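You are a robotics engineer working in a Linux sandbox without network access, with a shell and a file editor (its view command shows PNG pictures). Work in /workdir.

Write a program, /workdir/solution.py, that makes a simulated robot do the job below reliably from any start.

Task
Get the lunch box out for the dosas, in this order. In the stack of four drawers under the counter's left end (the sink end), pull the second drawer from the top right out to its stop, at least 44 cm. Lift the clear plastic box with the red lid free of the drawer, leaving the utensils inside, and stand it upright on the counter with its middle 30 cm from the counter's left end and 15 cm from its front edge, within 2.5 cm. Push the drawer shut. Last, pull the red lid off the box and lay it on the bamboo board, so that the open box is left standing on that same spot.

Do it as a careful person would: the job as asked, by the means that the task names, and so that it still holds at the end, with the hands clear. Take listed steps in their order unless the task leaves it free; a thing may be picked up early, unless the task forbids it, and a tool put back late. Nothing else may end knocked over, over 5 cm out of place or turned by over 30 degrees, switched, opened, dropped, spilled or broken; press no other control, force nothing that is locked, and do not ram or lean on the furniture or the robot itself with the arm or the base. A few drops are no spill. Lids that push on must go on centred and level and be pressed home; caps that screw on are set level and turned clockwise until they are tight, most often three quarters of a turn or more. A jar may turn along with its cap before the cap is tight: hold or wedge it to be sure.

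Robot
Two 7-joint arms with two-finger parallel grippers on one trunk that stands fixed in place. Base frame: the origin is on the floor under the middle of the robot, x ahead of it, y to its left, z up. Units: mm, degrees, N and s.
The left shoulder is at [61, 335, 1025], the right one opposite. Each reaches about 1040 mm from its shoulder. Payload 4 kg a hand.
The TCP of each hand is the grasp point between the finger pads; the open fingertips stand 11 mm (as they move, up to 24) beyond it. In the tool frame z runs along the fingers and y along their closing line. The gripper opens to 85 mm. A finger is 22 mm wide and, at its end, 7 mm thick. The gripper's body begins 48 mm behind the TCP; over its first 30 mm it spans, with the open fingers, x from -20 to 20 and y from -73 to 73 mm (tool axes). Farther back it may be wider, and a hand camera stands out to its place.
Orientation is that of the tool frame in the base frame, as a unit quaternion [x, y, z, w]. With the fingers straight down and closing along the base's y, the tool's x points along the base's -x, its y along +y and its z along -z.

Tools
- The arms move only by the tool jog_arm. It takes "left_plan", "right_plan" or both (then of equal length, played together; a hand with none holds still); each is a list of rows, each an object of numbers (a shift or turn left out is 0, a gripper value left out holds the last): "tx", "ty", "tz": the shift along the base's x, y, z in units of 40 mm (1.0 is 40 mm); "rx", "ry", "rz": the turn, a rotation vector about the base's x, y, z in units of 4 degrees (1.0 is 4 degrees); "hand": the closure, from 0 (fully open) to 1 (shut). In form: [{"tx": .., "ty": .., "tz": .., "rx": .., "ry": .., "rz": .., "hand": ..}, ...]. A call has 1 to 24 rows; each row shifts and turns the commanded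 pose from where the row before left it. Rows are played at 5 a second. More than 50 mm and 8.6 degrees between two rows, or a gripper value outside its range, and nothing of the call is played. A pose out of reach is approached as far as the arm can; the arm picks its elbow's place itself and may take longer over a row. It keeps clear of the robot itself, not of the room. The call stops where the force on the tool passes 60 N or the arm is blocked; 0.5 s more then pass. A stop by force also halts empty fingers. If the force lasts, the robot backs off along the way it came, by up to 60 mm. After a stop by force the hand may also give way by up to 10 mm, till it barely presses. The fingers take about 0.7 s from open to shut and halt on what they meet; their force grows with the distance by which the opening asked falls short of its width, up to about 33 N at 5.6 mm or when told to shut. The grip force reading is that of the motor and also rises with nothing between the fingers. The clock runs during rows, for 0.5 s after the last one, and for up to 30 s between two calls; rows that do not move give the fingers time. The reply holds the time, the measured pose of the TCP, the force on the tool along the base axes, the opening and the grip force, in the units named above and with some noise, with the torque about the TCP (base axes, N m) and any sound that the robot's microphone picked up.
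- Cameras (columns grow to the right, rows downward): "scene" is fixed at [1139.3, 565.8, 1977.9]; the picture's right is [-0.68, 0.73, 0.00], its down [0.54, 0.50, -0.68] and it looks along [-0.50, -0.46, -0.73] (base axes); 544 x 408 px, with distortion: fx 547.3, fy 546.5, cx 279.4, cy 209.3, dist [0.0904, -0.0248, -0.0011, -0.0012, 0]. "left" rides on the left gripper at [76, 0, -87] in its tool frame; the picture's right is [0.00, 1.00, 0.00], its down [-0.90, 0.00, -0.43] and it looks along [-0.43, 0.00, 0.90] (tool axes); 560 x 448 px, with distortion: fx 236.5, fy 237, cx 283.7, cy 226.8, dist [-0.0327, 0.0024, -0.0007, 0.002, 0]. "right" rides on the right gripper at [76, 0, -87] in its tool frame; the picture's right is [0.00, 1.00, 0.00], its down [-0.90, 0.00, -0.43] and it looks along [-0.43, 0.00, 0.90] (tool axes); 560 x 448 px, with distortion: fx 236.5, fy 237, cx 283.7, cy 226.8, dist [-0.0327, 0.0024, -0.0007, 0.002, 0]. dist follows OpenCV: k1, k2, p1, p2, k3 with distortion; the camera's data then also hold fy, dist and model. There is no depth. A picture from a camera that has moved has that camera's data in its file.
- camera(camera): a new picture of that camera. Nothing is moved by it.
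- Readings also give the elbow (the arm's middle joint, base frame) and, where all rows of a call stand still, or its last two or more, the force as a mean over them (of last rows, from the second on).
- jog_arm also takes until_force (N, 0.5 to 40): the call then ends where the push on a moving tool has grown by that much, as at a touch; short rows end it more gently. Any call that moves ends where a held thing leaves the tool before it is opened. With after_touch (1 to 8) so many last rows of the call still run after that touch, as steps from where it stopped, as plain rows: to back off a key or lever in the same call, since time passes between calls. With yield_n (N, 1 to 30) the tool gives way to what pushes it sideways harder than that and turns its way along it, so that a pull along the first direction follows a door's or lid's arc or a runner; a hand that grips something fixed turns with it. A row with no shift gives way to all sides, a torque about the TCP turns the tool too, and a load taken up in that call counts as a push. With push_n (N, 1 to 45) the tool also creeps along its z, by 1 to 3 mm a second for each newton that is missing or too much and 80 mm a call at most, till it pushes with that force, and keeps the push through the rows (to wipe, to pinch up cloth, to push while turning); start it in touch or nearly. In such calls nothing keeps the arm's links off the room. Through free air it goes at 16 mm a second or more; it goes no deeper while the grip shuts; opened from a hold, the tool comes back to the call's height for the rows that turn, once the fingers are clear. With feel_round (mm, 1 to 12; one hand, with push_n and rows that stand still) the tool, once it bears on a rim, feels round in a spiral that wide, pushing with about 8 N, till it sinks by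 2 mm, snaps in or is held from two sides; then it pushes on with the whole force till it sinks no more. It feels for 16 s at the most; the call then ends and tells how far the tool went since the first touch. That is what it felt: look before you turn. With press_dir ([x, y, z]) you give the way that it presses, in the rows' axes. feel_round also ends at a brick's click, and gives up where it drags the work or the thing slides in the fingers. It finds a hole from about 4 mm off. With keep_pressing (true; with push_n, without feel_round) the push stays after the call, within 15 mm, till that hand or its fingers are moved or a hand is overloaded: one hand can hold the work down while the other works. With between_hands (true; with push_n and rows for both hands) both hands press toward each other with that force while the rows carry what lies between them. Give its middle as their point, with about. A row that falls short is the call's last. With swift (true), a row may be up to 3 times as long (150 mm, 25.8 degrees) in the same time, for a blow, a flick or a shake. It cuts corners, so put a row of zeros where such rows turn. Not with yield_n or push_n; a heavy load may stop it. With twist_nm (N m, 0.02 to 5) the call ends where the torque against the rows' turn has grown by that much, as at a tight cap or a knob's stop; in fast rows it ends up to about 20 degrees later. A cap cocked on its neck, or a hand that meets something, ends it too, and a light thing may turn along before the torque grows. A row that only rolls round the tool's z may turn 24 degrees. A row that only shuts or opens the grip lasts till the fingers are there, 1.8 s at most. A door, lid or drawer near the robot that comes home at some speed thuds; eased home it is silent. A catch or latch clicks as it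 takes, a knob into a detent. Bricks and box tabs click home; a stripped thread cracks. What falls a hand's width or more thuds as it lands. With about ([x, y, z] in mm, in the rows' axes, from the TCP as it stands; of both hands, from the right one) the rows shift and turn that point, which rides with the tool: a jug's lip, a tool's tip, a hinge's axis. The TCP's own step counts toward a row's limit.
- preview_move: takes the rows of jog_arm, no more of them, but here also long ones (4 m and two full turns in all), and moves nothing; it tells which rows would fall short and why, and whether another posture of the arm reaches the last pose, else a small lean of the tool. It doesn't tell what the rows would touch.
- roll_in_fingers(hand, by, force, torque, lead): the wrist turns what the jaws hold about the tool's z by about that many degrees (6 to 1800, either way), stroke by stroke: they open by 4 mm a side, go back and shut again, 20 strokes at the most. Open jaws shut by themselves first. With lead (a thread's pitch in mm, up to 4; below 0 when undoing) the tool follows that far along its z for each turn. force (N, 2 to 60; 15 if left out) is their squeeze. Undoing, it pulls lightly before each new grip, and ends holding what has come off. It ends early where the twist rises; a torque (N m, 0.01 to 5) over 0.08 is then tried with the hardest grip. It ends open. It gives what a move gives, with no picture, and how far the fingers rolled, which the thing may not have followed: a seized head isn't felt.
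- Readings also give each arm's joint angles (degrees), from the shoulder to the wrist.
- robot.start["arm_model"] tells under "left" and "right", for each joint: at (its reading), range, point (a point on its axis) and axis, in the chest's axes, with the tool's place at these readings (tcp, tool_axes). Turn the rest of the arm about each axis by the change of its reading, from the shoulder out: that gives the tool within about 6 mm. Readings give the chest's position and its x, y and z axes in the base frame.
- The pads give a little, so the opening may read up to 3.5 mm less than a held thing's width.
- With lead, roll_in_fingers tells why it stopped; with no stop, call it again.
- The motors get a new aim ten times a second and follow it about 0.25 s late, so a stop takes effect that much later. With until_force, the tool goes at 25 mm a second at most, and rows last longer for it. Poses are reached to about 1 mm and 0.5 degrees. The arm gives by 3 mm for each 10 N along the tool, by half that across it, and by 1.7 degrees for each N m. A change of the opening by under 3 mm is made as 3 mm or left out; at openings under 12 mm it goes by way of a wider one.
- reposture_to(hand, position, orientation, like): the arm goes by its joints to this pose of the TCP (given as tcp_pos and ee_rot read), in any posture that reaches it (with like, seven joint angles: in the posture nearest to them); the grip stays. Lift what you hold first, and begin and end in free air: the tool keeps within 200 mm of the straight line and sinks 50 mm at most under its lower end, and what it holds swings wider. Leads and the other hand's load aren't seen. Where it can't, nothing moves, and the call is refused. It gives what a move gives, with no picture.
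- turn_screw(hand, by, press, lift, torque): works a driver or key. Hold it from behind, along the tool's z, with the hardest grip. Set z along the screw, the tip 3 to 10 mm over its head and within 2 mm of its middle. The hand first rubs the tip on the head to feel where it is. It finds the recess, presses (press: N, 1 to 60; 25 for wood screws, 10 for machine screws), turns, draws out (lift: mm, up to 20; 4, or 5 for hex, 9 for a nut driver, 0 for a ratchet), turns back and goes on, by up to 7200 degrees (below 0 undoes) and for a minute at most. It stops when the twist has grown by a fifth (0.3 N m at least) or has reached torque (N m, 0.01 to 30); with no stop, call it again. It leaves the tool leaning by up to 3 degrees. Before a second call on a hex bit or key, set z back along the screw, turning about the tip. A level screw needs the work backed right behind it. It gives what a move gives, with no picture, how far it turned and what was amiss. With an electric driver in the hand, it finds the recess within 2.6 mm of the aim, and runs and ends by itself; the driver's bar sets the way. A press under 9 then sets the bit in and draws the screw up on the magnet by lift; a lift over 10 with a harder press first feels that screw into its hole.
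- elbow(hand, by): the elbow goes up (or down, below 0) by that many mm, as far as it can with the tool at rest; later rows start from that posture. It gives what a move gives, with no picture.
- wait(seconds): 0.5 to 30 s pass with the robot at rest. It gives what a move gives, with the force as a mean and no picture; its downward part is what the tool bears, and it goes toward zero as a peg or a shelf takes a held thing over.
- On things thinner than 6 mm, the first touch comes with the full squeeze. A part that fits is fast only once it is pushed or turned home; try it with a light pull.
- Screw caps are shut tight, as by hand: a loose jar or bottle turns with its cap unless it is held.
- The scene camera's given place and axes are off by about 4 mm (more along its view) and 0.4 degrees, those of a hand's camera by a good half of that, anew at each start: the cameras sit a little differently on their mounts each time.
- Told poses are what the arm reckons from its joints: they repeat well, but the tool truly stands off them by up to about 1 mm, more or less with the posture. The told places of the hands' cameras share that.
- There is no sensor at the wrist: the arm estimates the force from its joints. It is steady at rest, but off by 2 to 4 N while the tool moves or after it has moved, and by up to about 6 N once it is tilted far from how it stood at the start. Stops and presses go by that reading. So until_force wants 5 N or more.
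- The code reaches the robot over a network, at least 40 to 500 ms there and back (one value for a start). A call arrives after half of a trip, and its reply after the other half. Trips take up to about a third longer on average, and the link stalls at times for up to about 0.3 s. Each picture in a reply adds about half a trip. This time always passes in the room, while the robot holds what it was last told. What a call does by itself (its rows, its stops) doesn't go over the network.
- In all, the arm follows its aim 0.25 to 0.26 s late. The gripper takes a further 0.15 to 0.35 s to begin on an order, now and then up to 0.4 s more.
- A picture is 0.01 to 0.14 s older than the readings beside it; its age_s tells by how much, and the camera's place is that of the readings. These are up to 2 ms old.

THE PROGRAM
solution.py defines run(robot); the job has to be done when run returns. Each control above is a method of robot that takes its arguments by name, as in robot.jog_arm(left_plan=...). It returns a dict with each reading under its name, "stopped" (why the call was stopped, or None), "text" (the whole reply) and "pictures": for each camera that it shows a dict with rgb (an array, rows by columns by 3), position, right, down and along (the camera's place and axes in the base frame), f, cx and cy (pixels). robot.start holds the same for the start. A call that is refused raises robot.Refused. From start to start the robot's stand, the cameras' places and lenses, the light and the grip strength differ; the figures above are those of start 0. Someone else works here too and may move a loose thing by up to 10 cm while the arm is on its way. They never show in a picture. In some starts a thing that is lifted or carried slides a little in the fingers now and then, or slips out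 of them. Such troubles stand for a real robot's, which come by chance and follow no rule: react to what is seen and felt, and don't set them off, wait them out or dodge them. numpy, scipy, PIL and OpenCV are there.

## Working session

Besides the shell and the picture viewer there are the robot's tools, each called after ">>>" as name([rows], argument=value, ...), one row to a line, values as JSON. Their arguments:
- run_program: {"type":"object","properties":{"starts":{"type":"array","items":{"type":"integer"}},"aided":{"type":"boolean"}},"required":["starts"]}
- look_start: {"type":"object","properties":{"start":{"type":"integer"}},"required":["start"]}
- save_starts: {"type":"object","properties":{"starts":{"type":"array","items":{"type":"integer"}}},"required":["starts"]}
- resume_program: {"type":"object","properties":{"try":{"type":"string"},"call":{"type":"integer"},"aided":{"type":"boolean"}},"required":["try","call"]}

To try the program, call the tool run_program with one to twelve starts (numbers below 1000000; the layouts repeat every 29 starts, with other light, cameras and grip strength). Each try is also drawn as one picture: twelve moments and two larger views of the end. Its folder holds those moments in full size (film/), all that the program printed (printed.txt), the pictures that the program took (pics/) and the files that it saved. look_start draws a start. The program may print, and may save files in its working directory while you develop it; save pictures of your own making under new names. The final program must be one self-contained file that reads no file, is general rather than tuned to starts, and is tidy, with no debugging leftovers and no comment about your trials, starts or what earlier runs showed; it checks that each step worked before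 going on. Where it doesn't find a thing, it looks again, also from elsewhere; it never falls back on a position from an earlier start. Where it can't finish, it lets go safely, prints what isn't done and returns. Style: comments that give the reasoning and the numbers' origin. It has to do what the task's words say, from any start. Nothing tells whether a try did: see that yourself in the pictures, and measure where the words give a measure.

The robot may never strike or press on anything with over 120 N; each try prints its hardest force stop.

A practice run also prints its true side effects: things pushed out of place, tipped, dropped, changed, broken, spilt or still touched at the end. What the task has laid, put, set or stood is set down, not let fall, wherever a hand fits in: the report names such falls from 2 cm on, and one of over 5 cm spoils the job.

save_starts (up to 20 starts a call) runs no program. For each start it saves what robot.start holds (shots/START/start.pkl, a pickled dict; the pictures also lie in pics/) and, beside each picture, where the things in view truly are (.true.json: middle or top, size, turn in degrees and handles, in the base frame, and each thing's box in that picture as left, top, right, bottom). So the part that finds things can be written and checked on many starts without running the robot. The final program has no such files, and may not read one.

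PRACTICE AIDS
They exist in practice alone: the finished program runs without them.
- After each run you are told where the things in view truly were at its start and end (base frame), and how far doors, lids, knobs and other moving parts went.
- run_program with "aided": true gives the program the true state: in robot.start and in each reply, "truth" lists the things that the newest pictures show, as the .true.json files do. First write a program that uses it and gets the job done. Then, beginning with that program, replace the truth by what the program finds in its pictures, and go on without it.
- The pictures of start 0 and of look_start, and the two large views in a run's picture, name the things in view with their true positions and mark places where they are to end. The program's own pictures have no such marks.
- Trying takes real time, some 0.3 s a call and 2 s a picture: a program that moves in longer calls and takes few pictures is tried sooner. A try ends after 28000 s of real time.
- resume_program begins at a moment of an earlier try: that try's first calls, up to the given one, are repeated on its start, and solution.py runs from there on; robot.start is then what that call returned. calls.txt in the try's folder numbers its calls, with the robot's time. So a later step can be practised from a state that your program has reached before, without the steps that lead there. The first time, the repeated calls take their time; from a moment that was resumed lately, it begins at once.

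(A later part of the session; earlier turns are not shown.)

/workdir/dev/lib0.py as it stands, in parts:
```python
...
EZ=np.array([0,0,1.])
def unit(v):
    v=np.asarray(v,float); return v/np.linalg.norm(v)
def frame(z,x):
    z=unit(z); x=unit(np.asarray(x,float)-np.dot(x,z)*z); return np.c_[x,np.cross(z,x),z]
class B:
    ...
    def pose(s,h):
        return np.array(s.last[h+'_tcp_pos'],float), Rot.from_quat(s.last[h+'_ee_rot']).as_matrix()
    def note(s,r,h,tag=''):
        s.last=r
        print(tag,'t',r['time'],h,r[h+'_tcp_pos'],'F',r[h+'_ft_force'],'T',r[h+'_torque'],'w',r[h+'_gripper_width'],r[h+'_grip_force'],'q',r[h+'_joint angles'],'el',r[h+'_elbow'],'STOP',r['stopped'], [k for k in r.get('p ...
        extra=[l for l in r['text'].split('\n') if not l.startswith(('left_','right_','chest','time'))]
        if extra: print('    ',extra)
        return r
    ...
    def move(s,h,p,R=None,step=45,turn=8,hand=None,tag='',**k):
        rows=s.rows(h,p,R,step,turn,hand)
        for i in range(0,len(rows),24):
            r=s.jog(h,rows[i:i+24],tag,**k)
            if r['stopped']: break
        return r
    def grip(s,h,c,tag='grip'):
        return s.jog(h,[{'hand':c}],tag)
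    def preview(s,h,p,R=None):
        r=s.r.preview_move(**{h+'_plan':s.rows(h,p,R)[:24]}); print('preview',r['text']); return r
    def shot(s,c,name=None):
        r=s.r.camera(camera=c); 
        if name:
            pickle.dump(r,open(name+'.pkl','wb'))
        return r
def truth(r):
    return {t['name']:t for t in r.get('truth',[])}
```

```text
truly, at the end (base frame, mm): second left drawer unit drawer middle [587.0, 173.0, 636.0], slid to 475.0 (shut 0.0, open 475.0); food box middle [575.0, 274.0, 647.0], turned -138.0 degrees; lid middle [575.0, 274.0, 676.0], turned -138.0 degrees; flour scoop middle [654.0, 173.0, 637.0], turned -144.0 degrees; silicone spatula middle [501.0, 60.0, 623.0], turned -48.0 degrees
truly, parts that move: second left drawer unit drawer slides from 0 (shut) to 475 (open) mm: 0 at the start, 0 to 475 on the way, 475 at the end; top left drawer unit drawer slides from 0 (shut) to 475 (open) mm: 0 at the start, 0 to 0 on the way, 0 at the end; third left drawer unit drawer slides from 0 (shut) to 475 (open) mm: 0 at the start, 0 to 0 on the way, 0 at the end; left pan cupboard door turns from 0 (shut) to 108 (open) degrees: 0 at the start, 0 to 0 on the way, 0 at the end; kitchen scale tare button slides from 0 (shut) to 2 (open) mm: -0 at the start, -0 to -0 on the way, -0 at the end
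front t 4.3 left [594.8, 163.4, 777.5] F [-0.8, 1.1, -0.3] T [0.11, 0.01, -0.08] w 85.3 0.0 q [-44.8, 83.1, -59.7, 121.0, 1.5, -25.8, 174.0] el [350.0, 630.1, 1080.9] STOP None []
     ["left joints allow a turn about the tool's z of: [140.0, -360.0]"]
near t 6.8 left [684.1, 69.7, 704.3] F [-0.2, 1.1, -1.6] T [0.01, -0.14, -0.13] w 42.4 0.0 q [-23.1, 85.9, -49.2, 99.3, 19.2, -25.2, 147.0] el [443.1, 502.1, 1060.0] STOP None []
     ["left joints allow a turn about the tool's z of: [190.0, -360.0]"]
at t 8.8 left [739.6, 6.6, 654.7] F [-0.4, 1.1, -0.3] T [0.08, -0.07, 0.02] w 42.4 0.1 q [-13.4, 93.7, -51.0, 81.2, 19.3, -19.2, 146.5] el [466.9, 435.1, 1002.9] STOP None []
     ["left joints allow a turn about the tool's z of: [190.0, -360.0]"]
grip t 10.4 left [739.9, 6.8, 654.9] F [1.6, 2.2, -0.5] T [-0.27, 0.06, -0.44] w 11.5 38.4 q [-13.4, 93.7, -51.0, 81.2, 19.4, -19.3, 146.4] el [466.9, 435.1, 1002.9] STOP None []
     ["left joints allow a turn about the tool's z of: [190.0, -360.0]"]
pull t 15.4 left [443.1, 330.5, 655.2] F [6.2, 1.3, -1.1] T [0.02, -0.12, 0.02] w 11.5 38.8 q [-81.7, 96.3, -41.9, 122.7, 71.0, -7.2, 141.4] el [112.9, 745.0, 983.1] STOP None []
     ["left joints allow a turn about the tool's z of: [50.0, -360.0]"]
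pull t 18.2 left [418.5, 357.1, 655.3] F [4.0, -2.0, -1.8] T [0.48, -0.18, 0.68] w 11.5 38.5 q [-95.8, 103.8, -50.6, 122.0, 73.7, 10.8, 145.5] el [10.9, 737.1, 929.0] STOP stopped in row 6 (left hand): the force on the tool changed by as much as was asked; the commanded pose now lies on the row's line, as far along as the tool got []
     ["left joints allow a turn about the tool's z of: [40.0, -360.0]", "stopped in row 6 (left hand): the force on the tool changed by as much as was asked; the commanded pose now lies on the row's line, as far along as the tool got"]
look t 20.3 right [477.9, 99.1, 1018.7] F [-0.2, -0.9, -1.2] T [-0.07, 0.01, 0.31] w 85.3 0.1 q [28.5, 50.4, -51.8, 46.9, 37.2, 95.3, 158.9] el [345.9, -183.1, 1296.8] STOP None []
     ["right joints allow a turn about the tool's z of: [360.0, -20.0]"]
TRUTH second left drawer unit drawer [270. 232. 636.] None 475.0 137.5
TRUTH food box [211. 315. 647.] [162.0, 90.0, 61.0] None -0.5
TRUTH counter front strip [1010. -130.  900.] [1920.0, 230.0] None -0.5
TRUTH lid [211. 315. 676.] [170.0, 98.0, 17.0] None -0.5
TRUTH flour scoop [221. 187. 637.] [219.0, 75.0, 41.0] None -6.5
TRUTH silicone spatula [410. 207. 623.] [266.0, 54.0, 13.0] None 89.5

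start 26: the program ran to its end; ended at 19 s after 10 calls; force stops 0; side effects: unit1 drawer3 is still touched; tiffin box was dragged, not carried; picture: runs/005_start26/film.png
truly, at the start (base frame, mm): second left drawer unit drawer middle [842.0, -7.0, 636.0], slid to 0.0 (shut 0.0, open 475.0); counter front strip top [295.0, -519.0, 900.0], turned -128.0 degrees
truly, at the end (base frame, mm): second left drawer unit drawer middle [527.0, 241.0, 636.0], slid to 400.8 (shut 0.0, open 475.0); food box middle [499.0, 339.0, 647.0], turned -128.0 degrees; counter front strip top [295.0, -519.0, 900.0], turned -128.0 degrees; lid middle [499.0, 339.0, 676.0], turned -128.0 degrees; flour scoop middle [593.0, 252.0, 637.0], turned -134.0 degrees; silicone spatula middle [460.0, 115.0, 623.0], turned -38.0 degrees
truly, parts that move: second left drawer unit drawer slides from 0 (shut) to 475 (open) mm: 0 at the start, 0 to 400.8 on the way, 400.8 at the end; top left drawer unit drawer slides from 0 (shut) to 475 (open) mm: 0 at the start, 0 to 0 on the way, 0 at the end; third left drawer unit drawer slides from 0 (shut) to 475 (open) mm: 0 at the start, 0 to 0 on the way, 0 at the end; left pan cupboard door turns from 0 (shut) to 108 (open) degrees: 0 at the start, 0 to 0 on the way, 0 at the end; kitchen scale tare button slides from 0 (shut) to 2 (open) mm: -0 at the start, -0 to -0 on the way, -0 at the end
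front t 3.3 left [478.4, 280.0, 776.8] F [0.2, 0.8, -0.6] T [-0.03, -0.41, -0.14] w 85.1 0.2 q [121.4, -71.7, 149.7, 143.6, 45.9, -46.4, 141.1] el [282.2, 660.9, 1159.9] STOP None []
     ["left joints allow a turn about the tool's z of: [50.0, -360.0]"]
near t 5.5 left [580.8, 197.6, 704.2] F [2.2, 1.1, 0.2] T [0.04, -0.18, -0.45] w 42.5 0.0 q [141.9, -81.3, 146.0, 125.7, 32.8, -48.5, 139.2] el [397.1, 573.0, 1092.1] STOP None []
     ["left joints allow a turn about the tool's z of: [60.0, -360.0]"]
at t 7.3 left [646.8, 148.1, 655.8] F [-0.1, 0.1, -0.5] T [0.1, -0.4, -0.2] w 42.5 0.2 q [150.7, -87.4, 143.4, 110.5, 29.4, -43.4, 137.1] el [435.0, 521.2, 1048.1] STOP None []
     ["left joints allow a turn about the tool's z of: [70.0, -360.0]"]
grip t 9.2 left [646.3, 147.9, 655.6] F [0.7, -0.5, -0.1] T [0.01, -0.13, -0.61] w 11.7 41.9 q [150.9, -87.3, 143.5, 110.5, 29.2, -43.4, 137.1] el [435.0, 520.1, 1048.8] STOP None []
     ["left joints allow a turn about the tool's z of: [70.0, -360.0]"]
pull t 14.2 left [330.9, 395.9, 655.5] F [5.1, 1.8, -1.3] T [-0.25, -0.25, -0.63] w 11.7 41.1 q [92.4, -85.3, 174.1, 131.3, 95.0, -41.4, 132.6] el [95.1, 748.0, 1060.0] STOP None []
     ["left hand out of reach, approached as far as the arm can: row 22 (row 22: the arm would meet the robot's body; short by 19.0 mm and 0.0 degrees)", "left joints allow a turn about the tool's z of: [40.0, -310.0]"]
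pull t 15.1 left [330.9, 395.8, 655.5] F [4.6, 0.4, -1.2] T [0.36, -0.67, -0.06] w 11.7 41.7 q [92.3, -85.3, 174.2, 131.5, 94.5, -41.4, 133.1] el [95.1, 748.0, 1060.0] STOP None []
     ["left hand out of reach, approached as far as the arm can: row 1 (row 1: the arm would meet the robot's body; short by 10.0 mm and 0.0 degrees)", "left joints allow a turn about the tool's z of: [40.0, -310.0]"]
look t 18.0 right [375.2, 195.1, 1021.4] F [-1.1, 1.8, -1.4] T [-0.27, 0.0, -0.1] w 85.1 0.0 q [53.9, 45.8, -14.2, 43.1, 10.0, 91.8, 168.2] el [241.1, -90.0, 1319.1] STOP None []
     ["right joints allow a turn about the tool's z of: [360.0, -10.0]"]
TRUTH second left drawer unit drawer [270. 158. 636.] None 400.8 128.2
TRUTH counter front strip [1011. -130.  900.] [1920.0, 230.0] None 0.19999999999998863
TRUTH lid [210. 241. 676.] [170.0, 98.0, 17.0] None 0.19999999999998863
TRUTH flour scoop [221. 113. 637.] [219.0, 75.0, 41.0] None -5.800000000000011
TRUTH silicone spatula [411. 133. 623.] [266.0, 54.0, 13.0] None 90.19999999999999

start 27: the program ran to its end; ended at 22 s after 10 calls; force stops 0; side effects: unit1 drawer3 is still touched; tiffin box was dragged, not carried; picture: runs/005_start27/film.png
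truly, at the start (base frame, mm): second left drawer unit drawer middle [855.0, -143.0, 636.0], slid to 0.0 (shut 0.0, open 475.0); counter front strip top [300.0, -646.0, 900.0], turned -129.0 degrees
truly, at the end (base frame, mm): second left drawer unit drawer middle [539.0, 115.0, 636.0], slid to 407.6 (shut 0.0, open 475.0); counter front strip top [300.0, -646.0, 900.0], turned -129.0 degrees; lid middle [513.0, 213.0, 676.0], turned -129.0 degrees; flour scoop middle [606.0, 125.0, 637.0], turned -135.0 degrees; silicone spatula middle [470.0, -10.0, 623.0], turned -39.0 degrees
truly, parts that move: second left drawer unit drawer slides from 0 (shut) to 475 (open) mm: 0 at the start, 0 to 407.6 on the way, 407.6 at the end; top left drawer unit drawer slides from 0 (shut) to 475 (open) mm: 0 at the start, 0 to 0 on the way, 0 at the end; third left drawer unit drawer slides from 0 (shut) to 475 (open) mm: 0 at the start, 0 to 0 on the way, 0 at the end; left pan cupboard door turns from 0 (shut) to 108 (open) degrees: 0 at the start, 0 to 0 on the way, 0 at the end; kitchen scale tare button slides from 0 (shut) to 2 (open) mm: -0 at the start, -0 to -0 on the way, -0 at the end
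front t 4.9 left [497.8, 148.5, 778.3] F [0.8, 0.8, 0.8] T [-0.17, 0.08, 0.05] w 85.1 0.1 q [-33.4, 81.2, -47.2, 142.9, 11.1, -63.6, 156.6] el [401.9, 565.1, 1094.0] STOP None []
     ["left joints allow a turn about the tool's z of: [100.0, -360.0]"]
near t 7.8 left [597.5, 67.2, 702.9] F [0.7, 0.6, 0.6] T [0.13, 0.05, 0.02] w 42.4 0.2 q [-18.9, 86.6, -45.6, 118.4, 9.8, -54.5, 150.1] el [455.0, 473.1, 1053.9] STOP None []
     ["left joints allow a turn about the tool's z of: [180.0, -360.0]"]
at t 10.3 left [661.4, 14.1, 655.2] F [0.7, -0.2, 0.2] T [0.11, 0.14, 0.08] w 42.4 0.1 q [-11.5, 91.8, -46.9, 100.4, 8.1, -45.2, 149.6] el [471.1, 421.2, 1015.9] STOP None []
     ["left joints allow a turn about the tool's z of: [180.0, -360.0]"]
grip t 12.0 left [661.2, 14.8, 655.0] F [0.4, 0.1, 0.3] T [0.28, 0.09, 0.37] w 11.5 37.1 q [-11.5, 91.7, -46.8, 100.5, 8.0, -45.2, 149.6] el [470.9, 420.9, 1016.7] STOP None []
     ["left joints allow a turn about the tool's z of: [180.0, -360.0]"]
pull t 17.1 left [344.7, 271.9, 655.4] F [1.4, 0.1, 0.5] T [0.09, 0.19, -0.18] w 11.5 37.2 q [-53.6, 101.9, 2.3, 143.4, 65.3, -78.8, 158.9] el [300.0, 665.0, 938.2] STOP None []
     ["left hand out of reach, approached as far as the arm can: row 21 (row 21: the arm would meet the robot's body; short by 12.0 mm and 0.0 degrees)", "left joints allow a turn about the tool's z of: [30.0, -360.0]"]
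pull t 18.2 left [344.7, 271.9, 655.4] F [1.9, 0.3, 0.5] T [0.07, 0.21, -0.17] w 11.5 36.6 q [-53.6, 101.9, 2.3, 143.4, 65.2, -78.9, 159.0] el [300.0, 663.9, 936.9] STOP None []
     ["left hand out of reach, approached as far as the arm can: row 1 (row 1: the arm would meet the robot's body; short by 8.0 mm and 0.0 degrees)", "left joints allow a turn about the tool's z of: [20.0, -100.0]"]
look t 21.5 right [392.1, 68.0, 1020.6] F [-1.3, 0.5, 1.9] T [-0.14, -0.33, -0.03] w 85.1 0.1 q [21.9, 41.3, -58.8, 69.5, 34.6, 86.9, 155.6] el [316.9, -236.1, 1345.1] STOP None []
     ["right joints allow a turn about the tool's z of: [360.0, -30.0]"]
TRUTH second left drawer unit drawer [270. 166. 636.] None 407.6 129.2
TRUTH counter front strip [1011. -130.  900.] [1920.0, 230.0] None 0.19999999999998863
TRUTH lid [210. 248. 676.] [170.0, 98.0, 17.0] None 0.19999999999998863
TRUTH flour scoop [220. 120. 637.] [219.0, 75.0, 41.0] None -5.800000000000011
TRUTH silicone spatula [410. 140. 623.] [266.0, 54.0, 13.0] None 90.19999999999999
```

```bash
cd /workdir
sed -i "s/^        print(tag,'t'/        log(tag,'t'/; s/if extra: print('    ',extra)/extra=[e for e in extra if 'joints allow' not in e]\n        if extra: log('    ',extra)/; s/print('preview'/log('preview'/" dev/lib0.py
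cat >> dev/lib0.py <<'E'
def log(*a):
    with open('log.txt','a') as f: print(*a,file=f)
def cframe(t):
    T=truth(t)['second left drawer unit drawer']
    H=np.array(T['handles'][0]); n=H-np.array(T['centre']); n[2]=0; n=unit(n); u=np.cross(EZ,n)
    O=H-270*u-(3+T['now'])*n; O[2]=0
    return O,u,n
E
cat dev/lib0.py > solution.py; cat >> solution.py <<'E'
def run(robot):
    b=B(robot)
    O,u,n=cframe(robot.start)
    P=lambda a,c,z: O+a*u+c*n+z*EZ
    b.last=robot.wait(seconds=0.5)
    b.grip('left',0.4)
    p,R=b.pose('left')
    b.move('left',p-R[:,2]*40)
    b.move('right',[330,-250,1190])
    b.move('left',P(200,520,800),frame(-EZ-0.3*n,u),hand=0)
    b.move('left',P(210,330,800),frame(-EZ,u))
    b.shot('left')
    b.move('left',P(210,315,730),frame(-EZ,u))
    b.shot('left')
    b.move('left',P(270,315,720),frame(-EZ,u))
    b.shot('left')
    b.move('left',P(340,315,720),frame(-EZ,u))
    b.shot('left')
    b.move('left',P(340,315,690),frame(-EZ-0.6*u,u))
    b.shot('left')
    b.move('left',P(310,315,720),frame(-EZ,u))
    b.move('left',P(210,315,730),frame(-EZ,n))
    b.shot('left')
    b.move('left',P(210,345,715),frame(-EZ,n))
    b.shot('left')
    # feel the lid's top with shut fingers
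    b.move('left',P(210,315,730),frame(-EZ,u),hand=1)
    b.grip('left',1)
    b.move('left',P(210,315,690),until_force=5,step=3,tag='touch middle')
    b.shot('left')
    b.move('left',P(210,315,730))
    b.move('left',P(210,360,730))
    b.move('left',P(210,360,690),until_force=5,step=3,tag='touch rim')
    b.move('left',P(210,360,760))
E
```

```text
(no output)
```

>>> resume_program(try="runs/005_start19", call=10, aided=true)

```text
start 19: the program ran to its end; ended at 62 s after 28 calls; force stops 0; side effects: tiffin box was dragged, not carried; picture: runs/006_start19/film.png
truly, at the start (base frame, mm): second left drawer unit drawer middle [892.0, -211.0, 636.0], slid to 0.0 (shut 0.0, open 475.0); counter front strip top [244.0, -586.0, 900.0], turned -141.0 degrees
truly, at the end (base frame, mm): second left drawer unit drawer middle [595.0, 159.0, 636.0], slid to 475.0 (shut 0.0, open 475.0); food box middle [590.0, 262.0, 647.0], turned -141.0 degrees; counter front strip top [244.0, -586.0, 900.0], turned -141.0 degrees; lid middle [590.0, 262.0, 676.0], turned -141.0 degrees; flour scoop middle [662.0, 155.0, 637.0], turned -147.0 degrees; silicone spatula middle [501.0, 52.0, 623.0], turned -51.0 degrees
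truly, parts that move: second left drawer unit drawer slides from 0 (shut) to 475 (open) mm: 0 at the start, 0 to 475 on the way, 475 at the end; top left drawer unit drawer slides from 0 (shut) to 475 (open) mm: 0 at the start, 0 to 0 on the way, 0 at the end; third left drawer unit drawer slides from 0 (shut) to 475 (open) mm: 0 at the start, 0 to 0 on the way, 0 at the end; left pan cupboard door turns from 0 (shut) to 108 (open) degrees: 0 at the start, 0 to 0 on the way, 0 at the end; kitchen scale tare button slides from 0 (shut) to 2 (open) mm: -0 at the start, -0 to -0 on the way, -0 at the end
```

```bash
cd /workdir; cat > dev/mont.py <<'E'
import sys,glob
from PIL import Image, ImageDraw
# mont.py out cols scale files...
out,cols,sc=sys.argv[1],int(sys.argv[2]),float(sys.argv[3]); fs=sys.argv[4:]
W,H=int(560*sc),int(448*sc)
M=Image.new('RGB',(W*cols,H*((len(fs)+cols-1)//cols)))
for i,f in enumerate(fs):
    im=Image.open(f).convert('RGB'); k=min(W/im.width,H/im.height)
    im=im.resize((int(im.width*k),int(im.height*k)),Image.LANCZOS)
    ImageDraw.Draw(im).text((3,3),f.replace('runs/','').replace('pics/',''),fill=(255,255,0))
    M.paste(im,(W*(i%cols),H*(i//cols)))
M.save(out)
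E
ls runs/006_start19/pics; grep -v "^ " runs/006_start19/log.txt | tail -6 | cut -c1-150; python3 dev/mont.py /tmp/a.png 3 1.2 $(ls runs/006_start19/pics/*_left.png | tail -8)
```

```text
014_right.json
014_right.png
023_left.json
023_left.png
025_left.json
025_left.png
028_left.json
028_left.png
030_left.json
030_left.png
032_left.json
032_left.png
036_left.json
036_left.png
038_left.json
038_left.png
044_left.json
044_left.png
grip t 23.7 left [437.7, 354.5, 656.0] F [1.9, -0.2, -1.8] T [-0.09, -0.02, 0.02] w 51.2 0.0 q [-91.9, 104.1, -54.7, 117.9, 64.1, 16.0, 153.4] el [39.
grip t 52.4 left [590.0, 261.7, 730.7] F [0.8, 0.2, 0.9] T [-0.07, 0.19, 0.04] w 0.0 21.2 q [-22.2, 68.9, -58.5, 86.7, 64.1, 62.1, 89.5] el [418.2, 48
touch middle t 55.4 left [590.4, 261.6, 704.3] F [0.6, -0.3, 2.2] T [0.01, 0.18, 0.12] w 0.0 27.7 q [-21.5, 71.0, -56.5, 86.6, 65.8, 59.7, 88.7] el [4
touch rim t 60.6 left [562.0, 295.6, 708.2] F [-0.6, 0.4, 0.4] T [-0.03, -0.01, 0.1] w 0.0 21.0 q [-26.9, 68.8, -56.5, 93.7, 67.2, 57.3, 87.9] el [404
```

View /tmp/a.png

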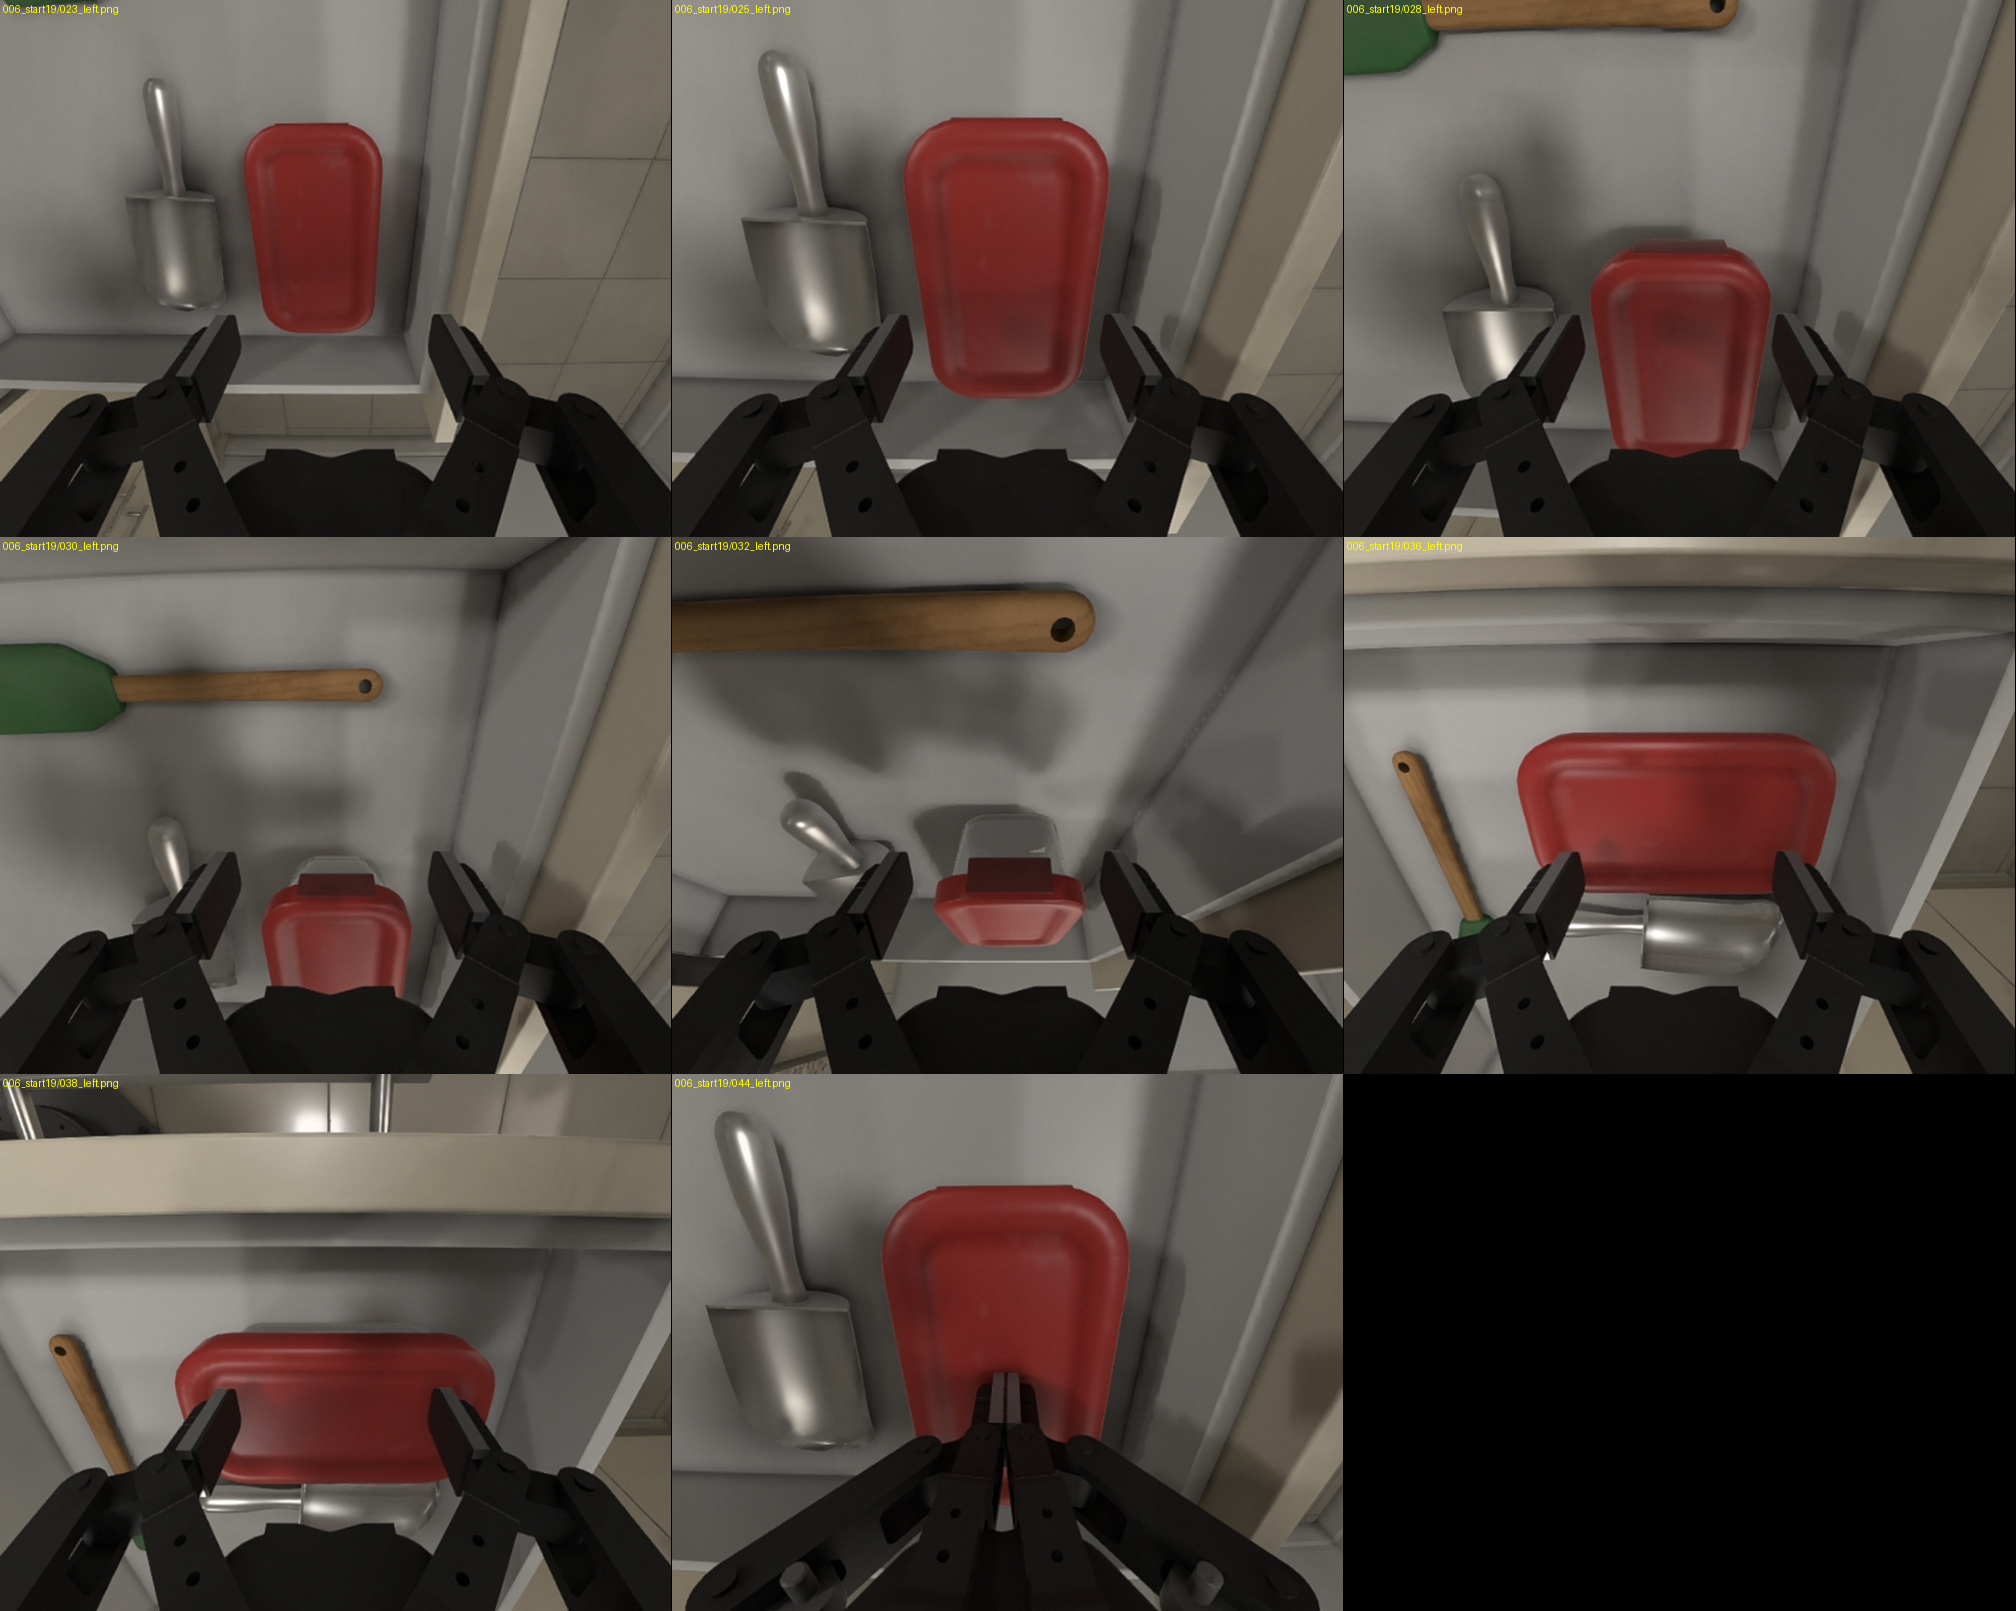

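```bash
cd /workdir; cat > dev/cam.py <<'E'
import numpy as np, cv2, json
from PIL import Image
def load(path):
    p=json.load(open(path.replace('.png','.json')))
    p={k:(np.array(v) if isinstance(v,list) else v) for k,v in p.items()}
    p['rgb']=np.array(Image.open(path).convert('RGB')); return p
def project(p,X):
    X=np.asarray(X,float); d=X-p['position']
    z=d@p['along']; x=d@p['right']/z; y=d@p['down']/z
    k1,k2,p1,p2,k3=p['dist']; r2=x*x+y*y; k=1+r2*(k1+r2*(k2+r2*k3))
    return np.stack([p['cx']+p['f']*(x*k+2*p1*x*y+p2*(r2+2*x*x)),p['cy']+p['fy']*(y*k+p1*(r2+2*y*y)+2*p2*x*y)],-1)
def rays(p,uv):
    K=np.array([[p['f'],0,p['cx']],[0,p['fy'],p['cy']],[0,0,1.]])
    xy=cv2.undistortPoints(np.asarray(uv,float).reshape(-1,1,2),K,np.array(p['dist'],float)).reshape(-1,2)
    return xy[:,:1]*p['right']+xy[:,1:]*p['down']+p['along']
def onplane(p,uv,pt,nrm):
    r=rays(p,uv); t=((np.asarray(pt)-p['position'])@nrm)/(r@nrm); return p['position']+r*t[:,None]
E
cat > /tmp/t.py <<'E'
import sys; sys.path.insert(0,'dev')
from cam import *
p=load('runs/006_start19/pics/032_left.png')
c=np.array([590,262,0.]); a=np.radians(-141.1); u=np.array([np.cos(a),np.sin(a),0]); n=np.array([u[1],-u[0],0]); EZ=np.array([0,0,1.])
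S=8; x0,y0,x1,y1=200,210,370,355
im=cv2.resize(p['rgb'][y0:y1,x0:x1],None,fx=S,fy=S,interpolation=cv2.INTER_CUBIC)
im=np.clip(im*1.6,0,255).astype(np.uint8)
def rr(L,W,r,z):
    pts=[]
    for k,(sx,sy) in enumerate([(1,1),(-1,1),(-1,-1),(1,-1)]):
        for t in np.linspace(0,np.pi/2,8)+k*np.pi/2:
            pts.append(c+u*(sx*(L/2-r)+r*np.cos(t))+n*(sy*(W/2-r)+r*np.sin(t))+z*EZ)
    return np.array(pts)
im2=im.copy()
for args,col in [((170,98,26,668),(0,255,0)),((170,98,26,681),(0,255,255)),((150,78,18,617),(255,255,0))]:
    q=(project(p,rr(*args))-[x0,y0]+.5)*S
    cv2.polylines(im2,[q.astype(np.int32)],True,col,1)
Image.fromarray(np.hstack([im,im2])).resize((2040,870)).save('/tmp/a.png')
E
python3 /tmp/t.py
```

```text
(no output)
```

View /tmp/a.png

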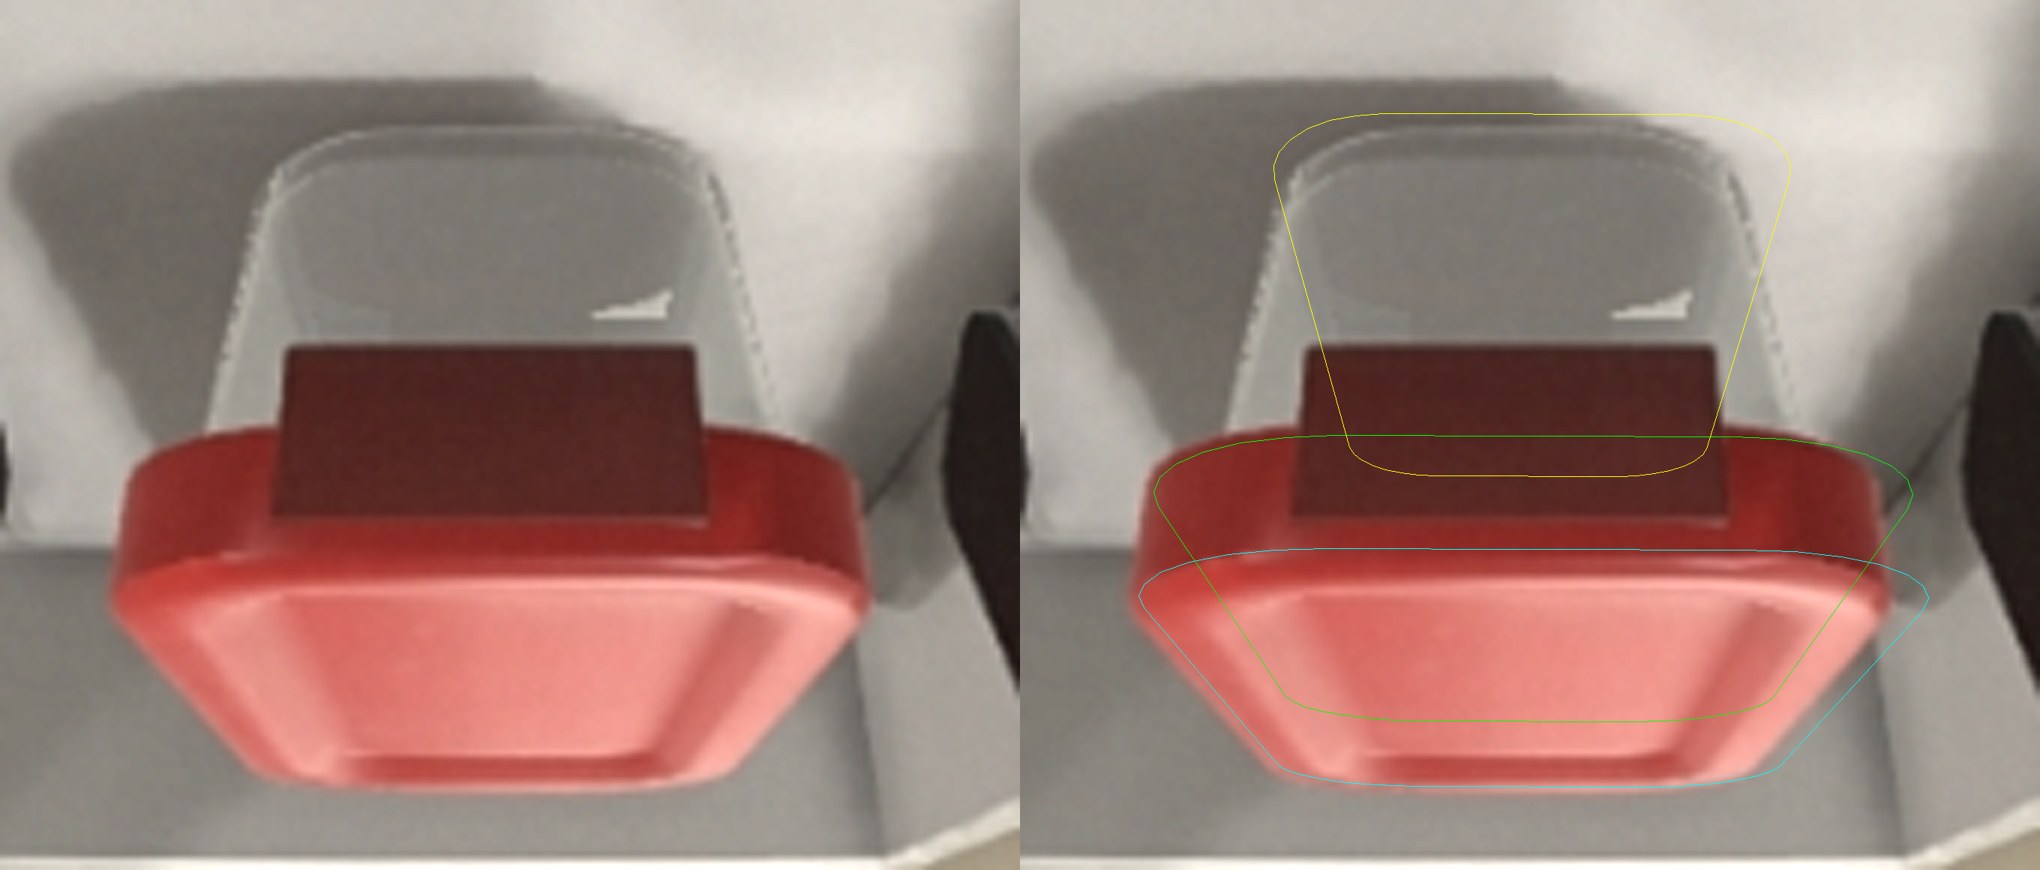

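```bash
cd /workdir
cat dev/lib0.py > solution.py; cat >> solution.py <<'E'
def run(robot):
    b=B(robot)
    b.last=robot.wait(seconds=0.5)
    a=np.radians(-141.1); u=np.array([np.cos(a),np.sin(a),0]); n=np.cross(u,EZ)
    c=np.array([590,262,0.])
    P=lambda a,d,z: c+a*u+d*n+z*EZ
    def tr():
        r=b.shot('left'); b.shot('scene')
        for k in('lid','food box'):
            t=truth(r).get(k)
            if t: log('   ',k,t['centre'],t['yaw'],t['tilt'])
    # profile of the rim: shut fingertips are 14 across
    R=frame(-EZ,u)
    for d in (26,29,32,35,38,55,58):
        b.move('left',P(0,d,713),R)
        b.move('left',P(0,d,698),until_force=5,step=2,tag='touch %d'%d)
        b.move('left',P(0,d,716))
    b.move('left',P(0,43,730),R,hand=0.6)
    b.grip('left',0.6)
    b.move('left',P(0,43,695),until_force=5,step=2,tag='touch open')
    p,_=b.pose('left')
    b.move('left',p+EZ*2.0)
    b.grip('left',1)
    tr()
    b.move('left',p+EZ*40,step=8,tag='lift')
    tr()
    b.move('left',p+EZ*2,step=4,tag='down',until_force=5)
    b.grip('left',0.6)
    b.move('left',p+EZ*40)
    tr()
E
```

```text
(no output)
```

>>> resume_program(try="runs/006_start19", call=38, aided=true)

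```text
start 19: the program ran to its end; ended at 111 s after 37 calls; force stops 0; side effects: none; picture: runs/007_start19/film.png
truly, at the start (base frame, mm): second left drawer unit drawer middle [892.0, -211.0, 636.0], slid to 0.0 (shut 0.0, open 475.0); counter front strip top [244.0, -586.0, 900.0], turned -141.0 degrees
truly, at the end (base frame, mm): second left drawer unit drawer middle [595.0, 159.0, 636.0], slid to 475.0 (shut 0.0, open 475.0); food box middle [590.0, 261.0, 647.0], turned -141.0 degrees; counter front strip top [244.0, -586.0, 900.0], turned -141.0 degrees; lid middle [590.0, 261.0, 676.0], turned -141.0 degrees; flour scoop middle [662.0, 155.0, 637.0], turned -147.0 degrees; silicone spatula middle [501.0, 52.0, 623.0], turned -51.0 degrees
truly, parts that move: second left drawer unit drawer slides from 0 (shut) to 475 (open) mm: 0 at the start, 0 to 475 on the way, 475 at the end
```

```bash
cd /workdir; grep -E "touch|grip|lift|down|lid|box" runs/007_start19/log.txt | grep -v stopped.in.row.*commanded | sed 's/ q \[.*//' ; grep -E "^touch|^down" runs/007_start19/log.txt | sed 's/ q \[.*STOP/ /' | cut -c1-140; python3 dev/mont.py /tmp/a.png 3 1 $(ls runs/007_start19/pics/*.png | tail -6)
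```

```text
grip t 94.7 left [563.1, 295.0, 730.1] F [-0.1, -0.2, 0.1] T [0.02, -0.03, 0.09] w 34.0 0.2
grip t 101.4 left [563.7, 295.1, 705.2] F [0.2, -0.6, 0.8] T [0.04, 0.05, 0.08] w 12.0 37.7
    lid [590.0, 261.0, 676.0] -141.0 0
    food box [590.0, 261.0, 647.0] -141.0 0
lift t 104.0 left [563.3, 296.1, 743.8] F [0.9, 0.3, -2.3] T [-0.09, 0.18, 0.03] w 12.0 38.2
    lid [590.0, 262.0, 715.0] -141.0 0
    food box [590.0, 262.0, 686.0] -141.0 0
down t 107.7 left [563.5, 295.1, 705.2] F [-0.9, 1.4, 0.1] T [-0.19, -0.14, 0.08] w 12.0 37.5
grip t 109.1 left [563.6, 295.2, 705.6] F [-1.0, 1.3, 1.1] T [-0.23, -0.13, 0.07] w 34.0 0.1
    lid [590.0, 261.0, 676.0] -141.0 0
    food box [590.0, 261.0, 647.0] -141.0 0
touch 26 t 66.5 left [573.6, 282.3, 704.4] F [-1.3, 1.1, 0.9] T [-0.07, -0.13, 0.06] w 0.0 27.9  stopped in row 7 (left hand): the force on 
touch 29 t 70.5 left [572.3, 283.9, 704.1] F [-0.3, 0.1, 2.1] T [-0.09, -0.01, 0.15] w 0.0 28.4  stopped in row 6 (left hand): the force on 
touch 32 t 74.4 left [570.5, 286.1, 707.4] F [0.4, 0.1, 0.5] T [0.07, 0.08, 0.08] w 0.0 21.5  stopped in row 6 (left hand): the force on the
touch 35 t 78.4 left [567.8, 288.6, 708.2] F [-0.4, -0.4, 1.6] T [0.1, -0.04, 0.18] w 0.0 22.0  stopped in row 5 (left hand): the force on t
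touch 38 t 82.2 left [565.9, 291.5, 708.1] F [0.1, -0.1, 0.0] T [0.06, 0.1, -0.02] w 0.0 21.4  stopped in row 5 (left hand): the force on th
touch 55 t 86.8 left [555.1, 304.2, 702.6] F [-0.6, 0.7, 0.5] T [-0.01, 0.03, 0.1] w 0.0 21.3  stopped in row 8 (left hand): the force on th
touch 58 t 91.2 left [553.5, 307.0, 702.1] F [-1.0, -0.4, 0.8] T [0.12, -0.12, 0.07] w 0.0 21.3  stopped in row 8 (left hand): the force on 
touch open t 98.8 left [563.6, 295.3, 703.6] F [0.2, -0.7, 1.4] T [0.05, 0.05, 0.09] w 34.0 0.4  stopped in row 17 (left hand): the force on
down t 107.7 left [563.5, 295.1, 705.2] F [-0.9, 1.4, 0.1] T [-0.19, -0.14, 0.08] w 12.0 37.5  None []
```

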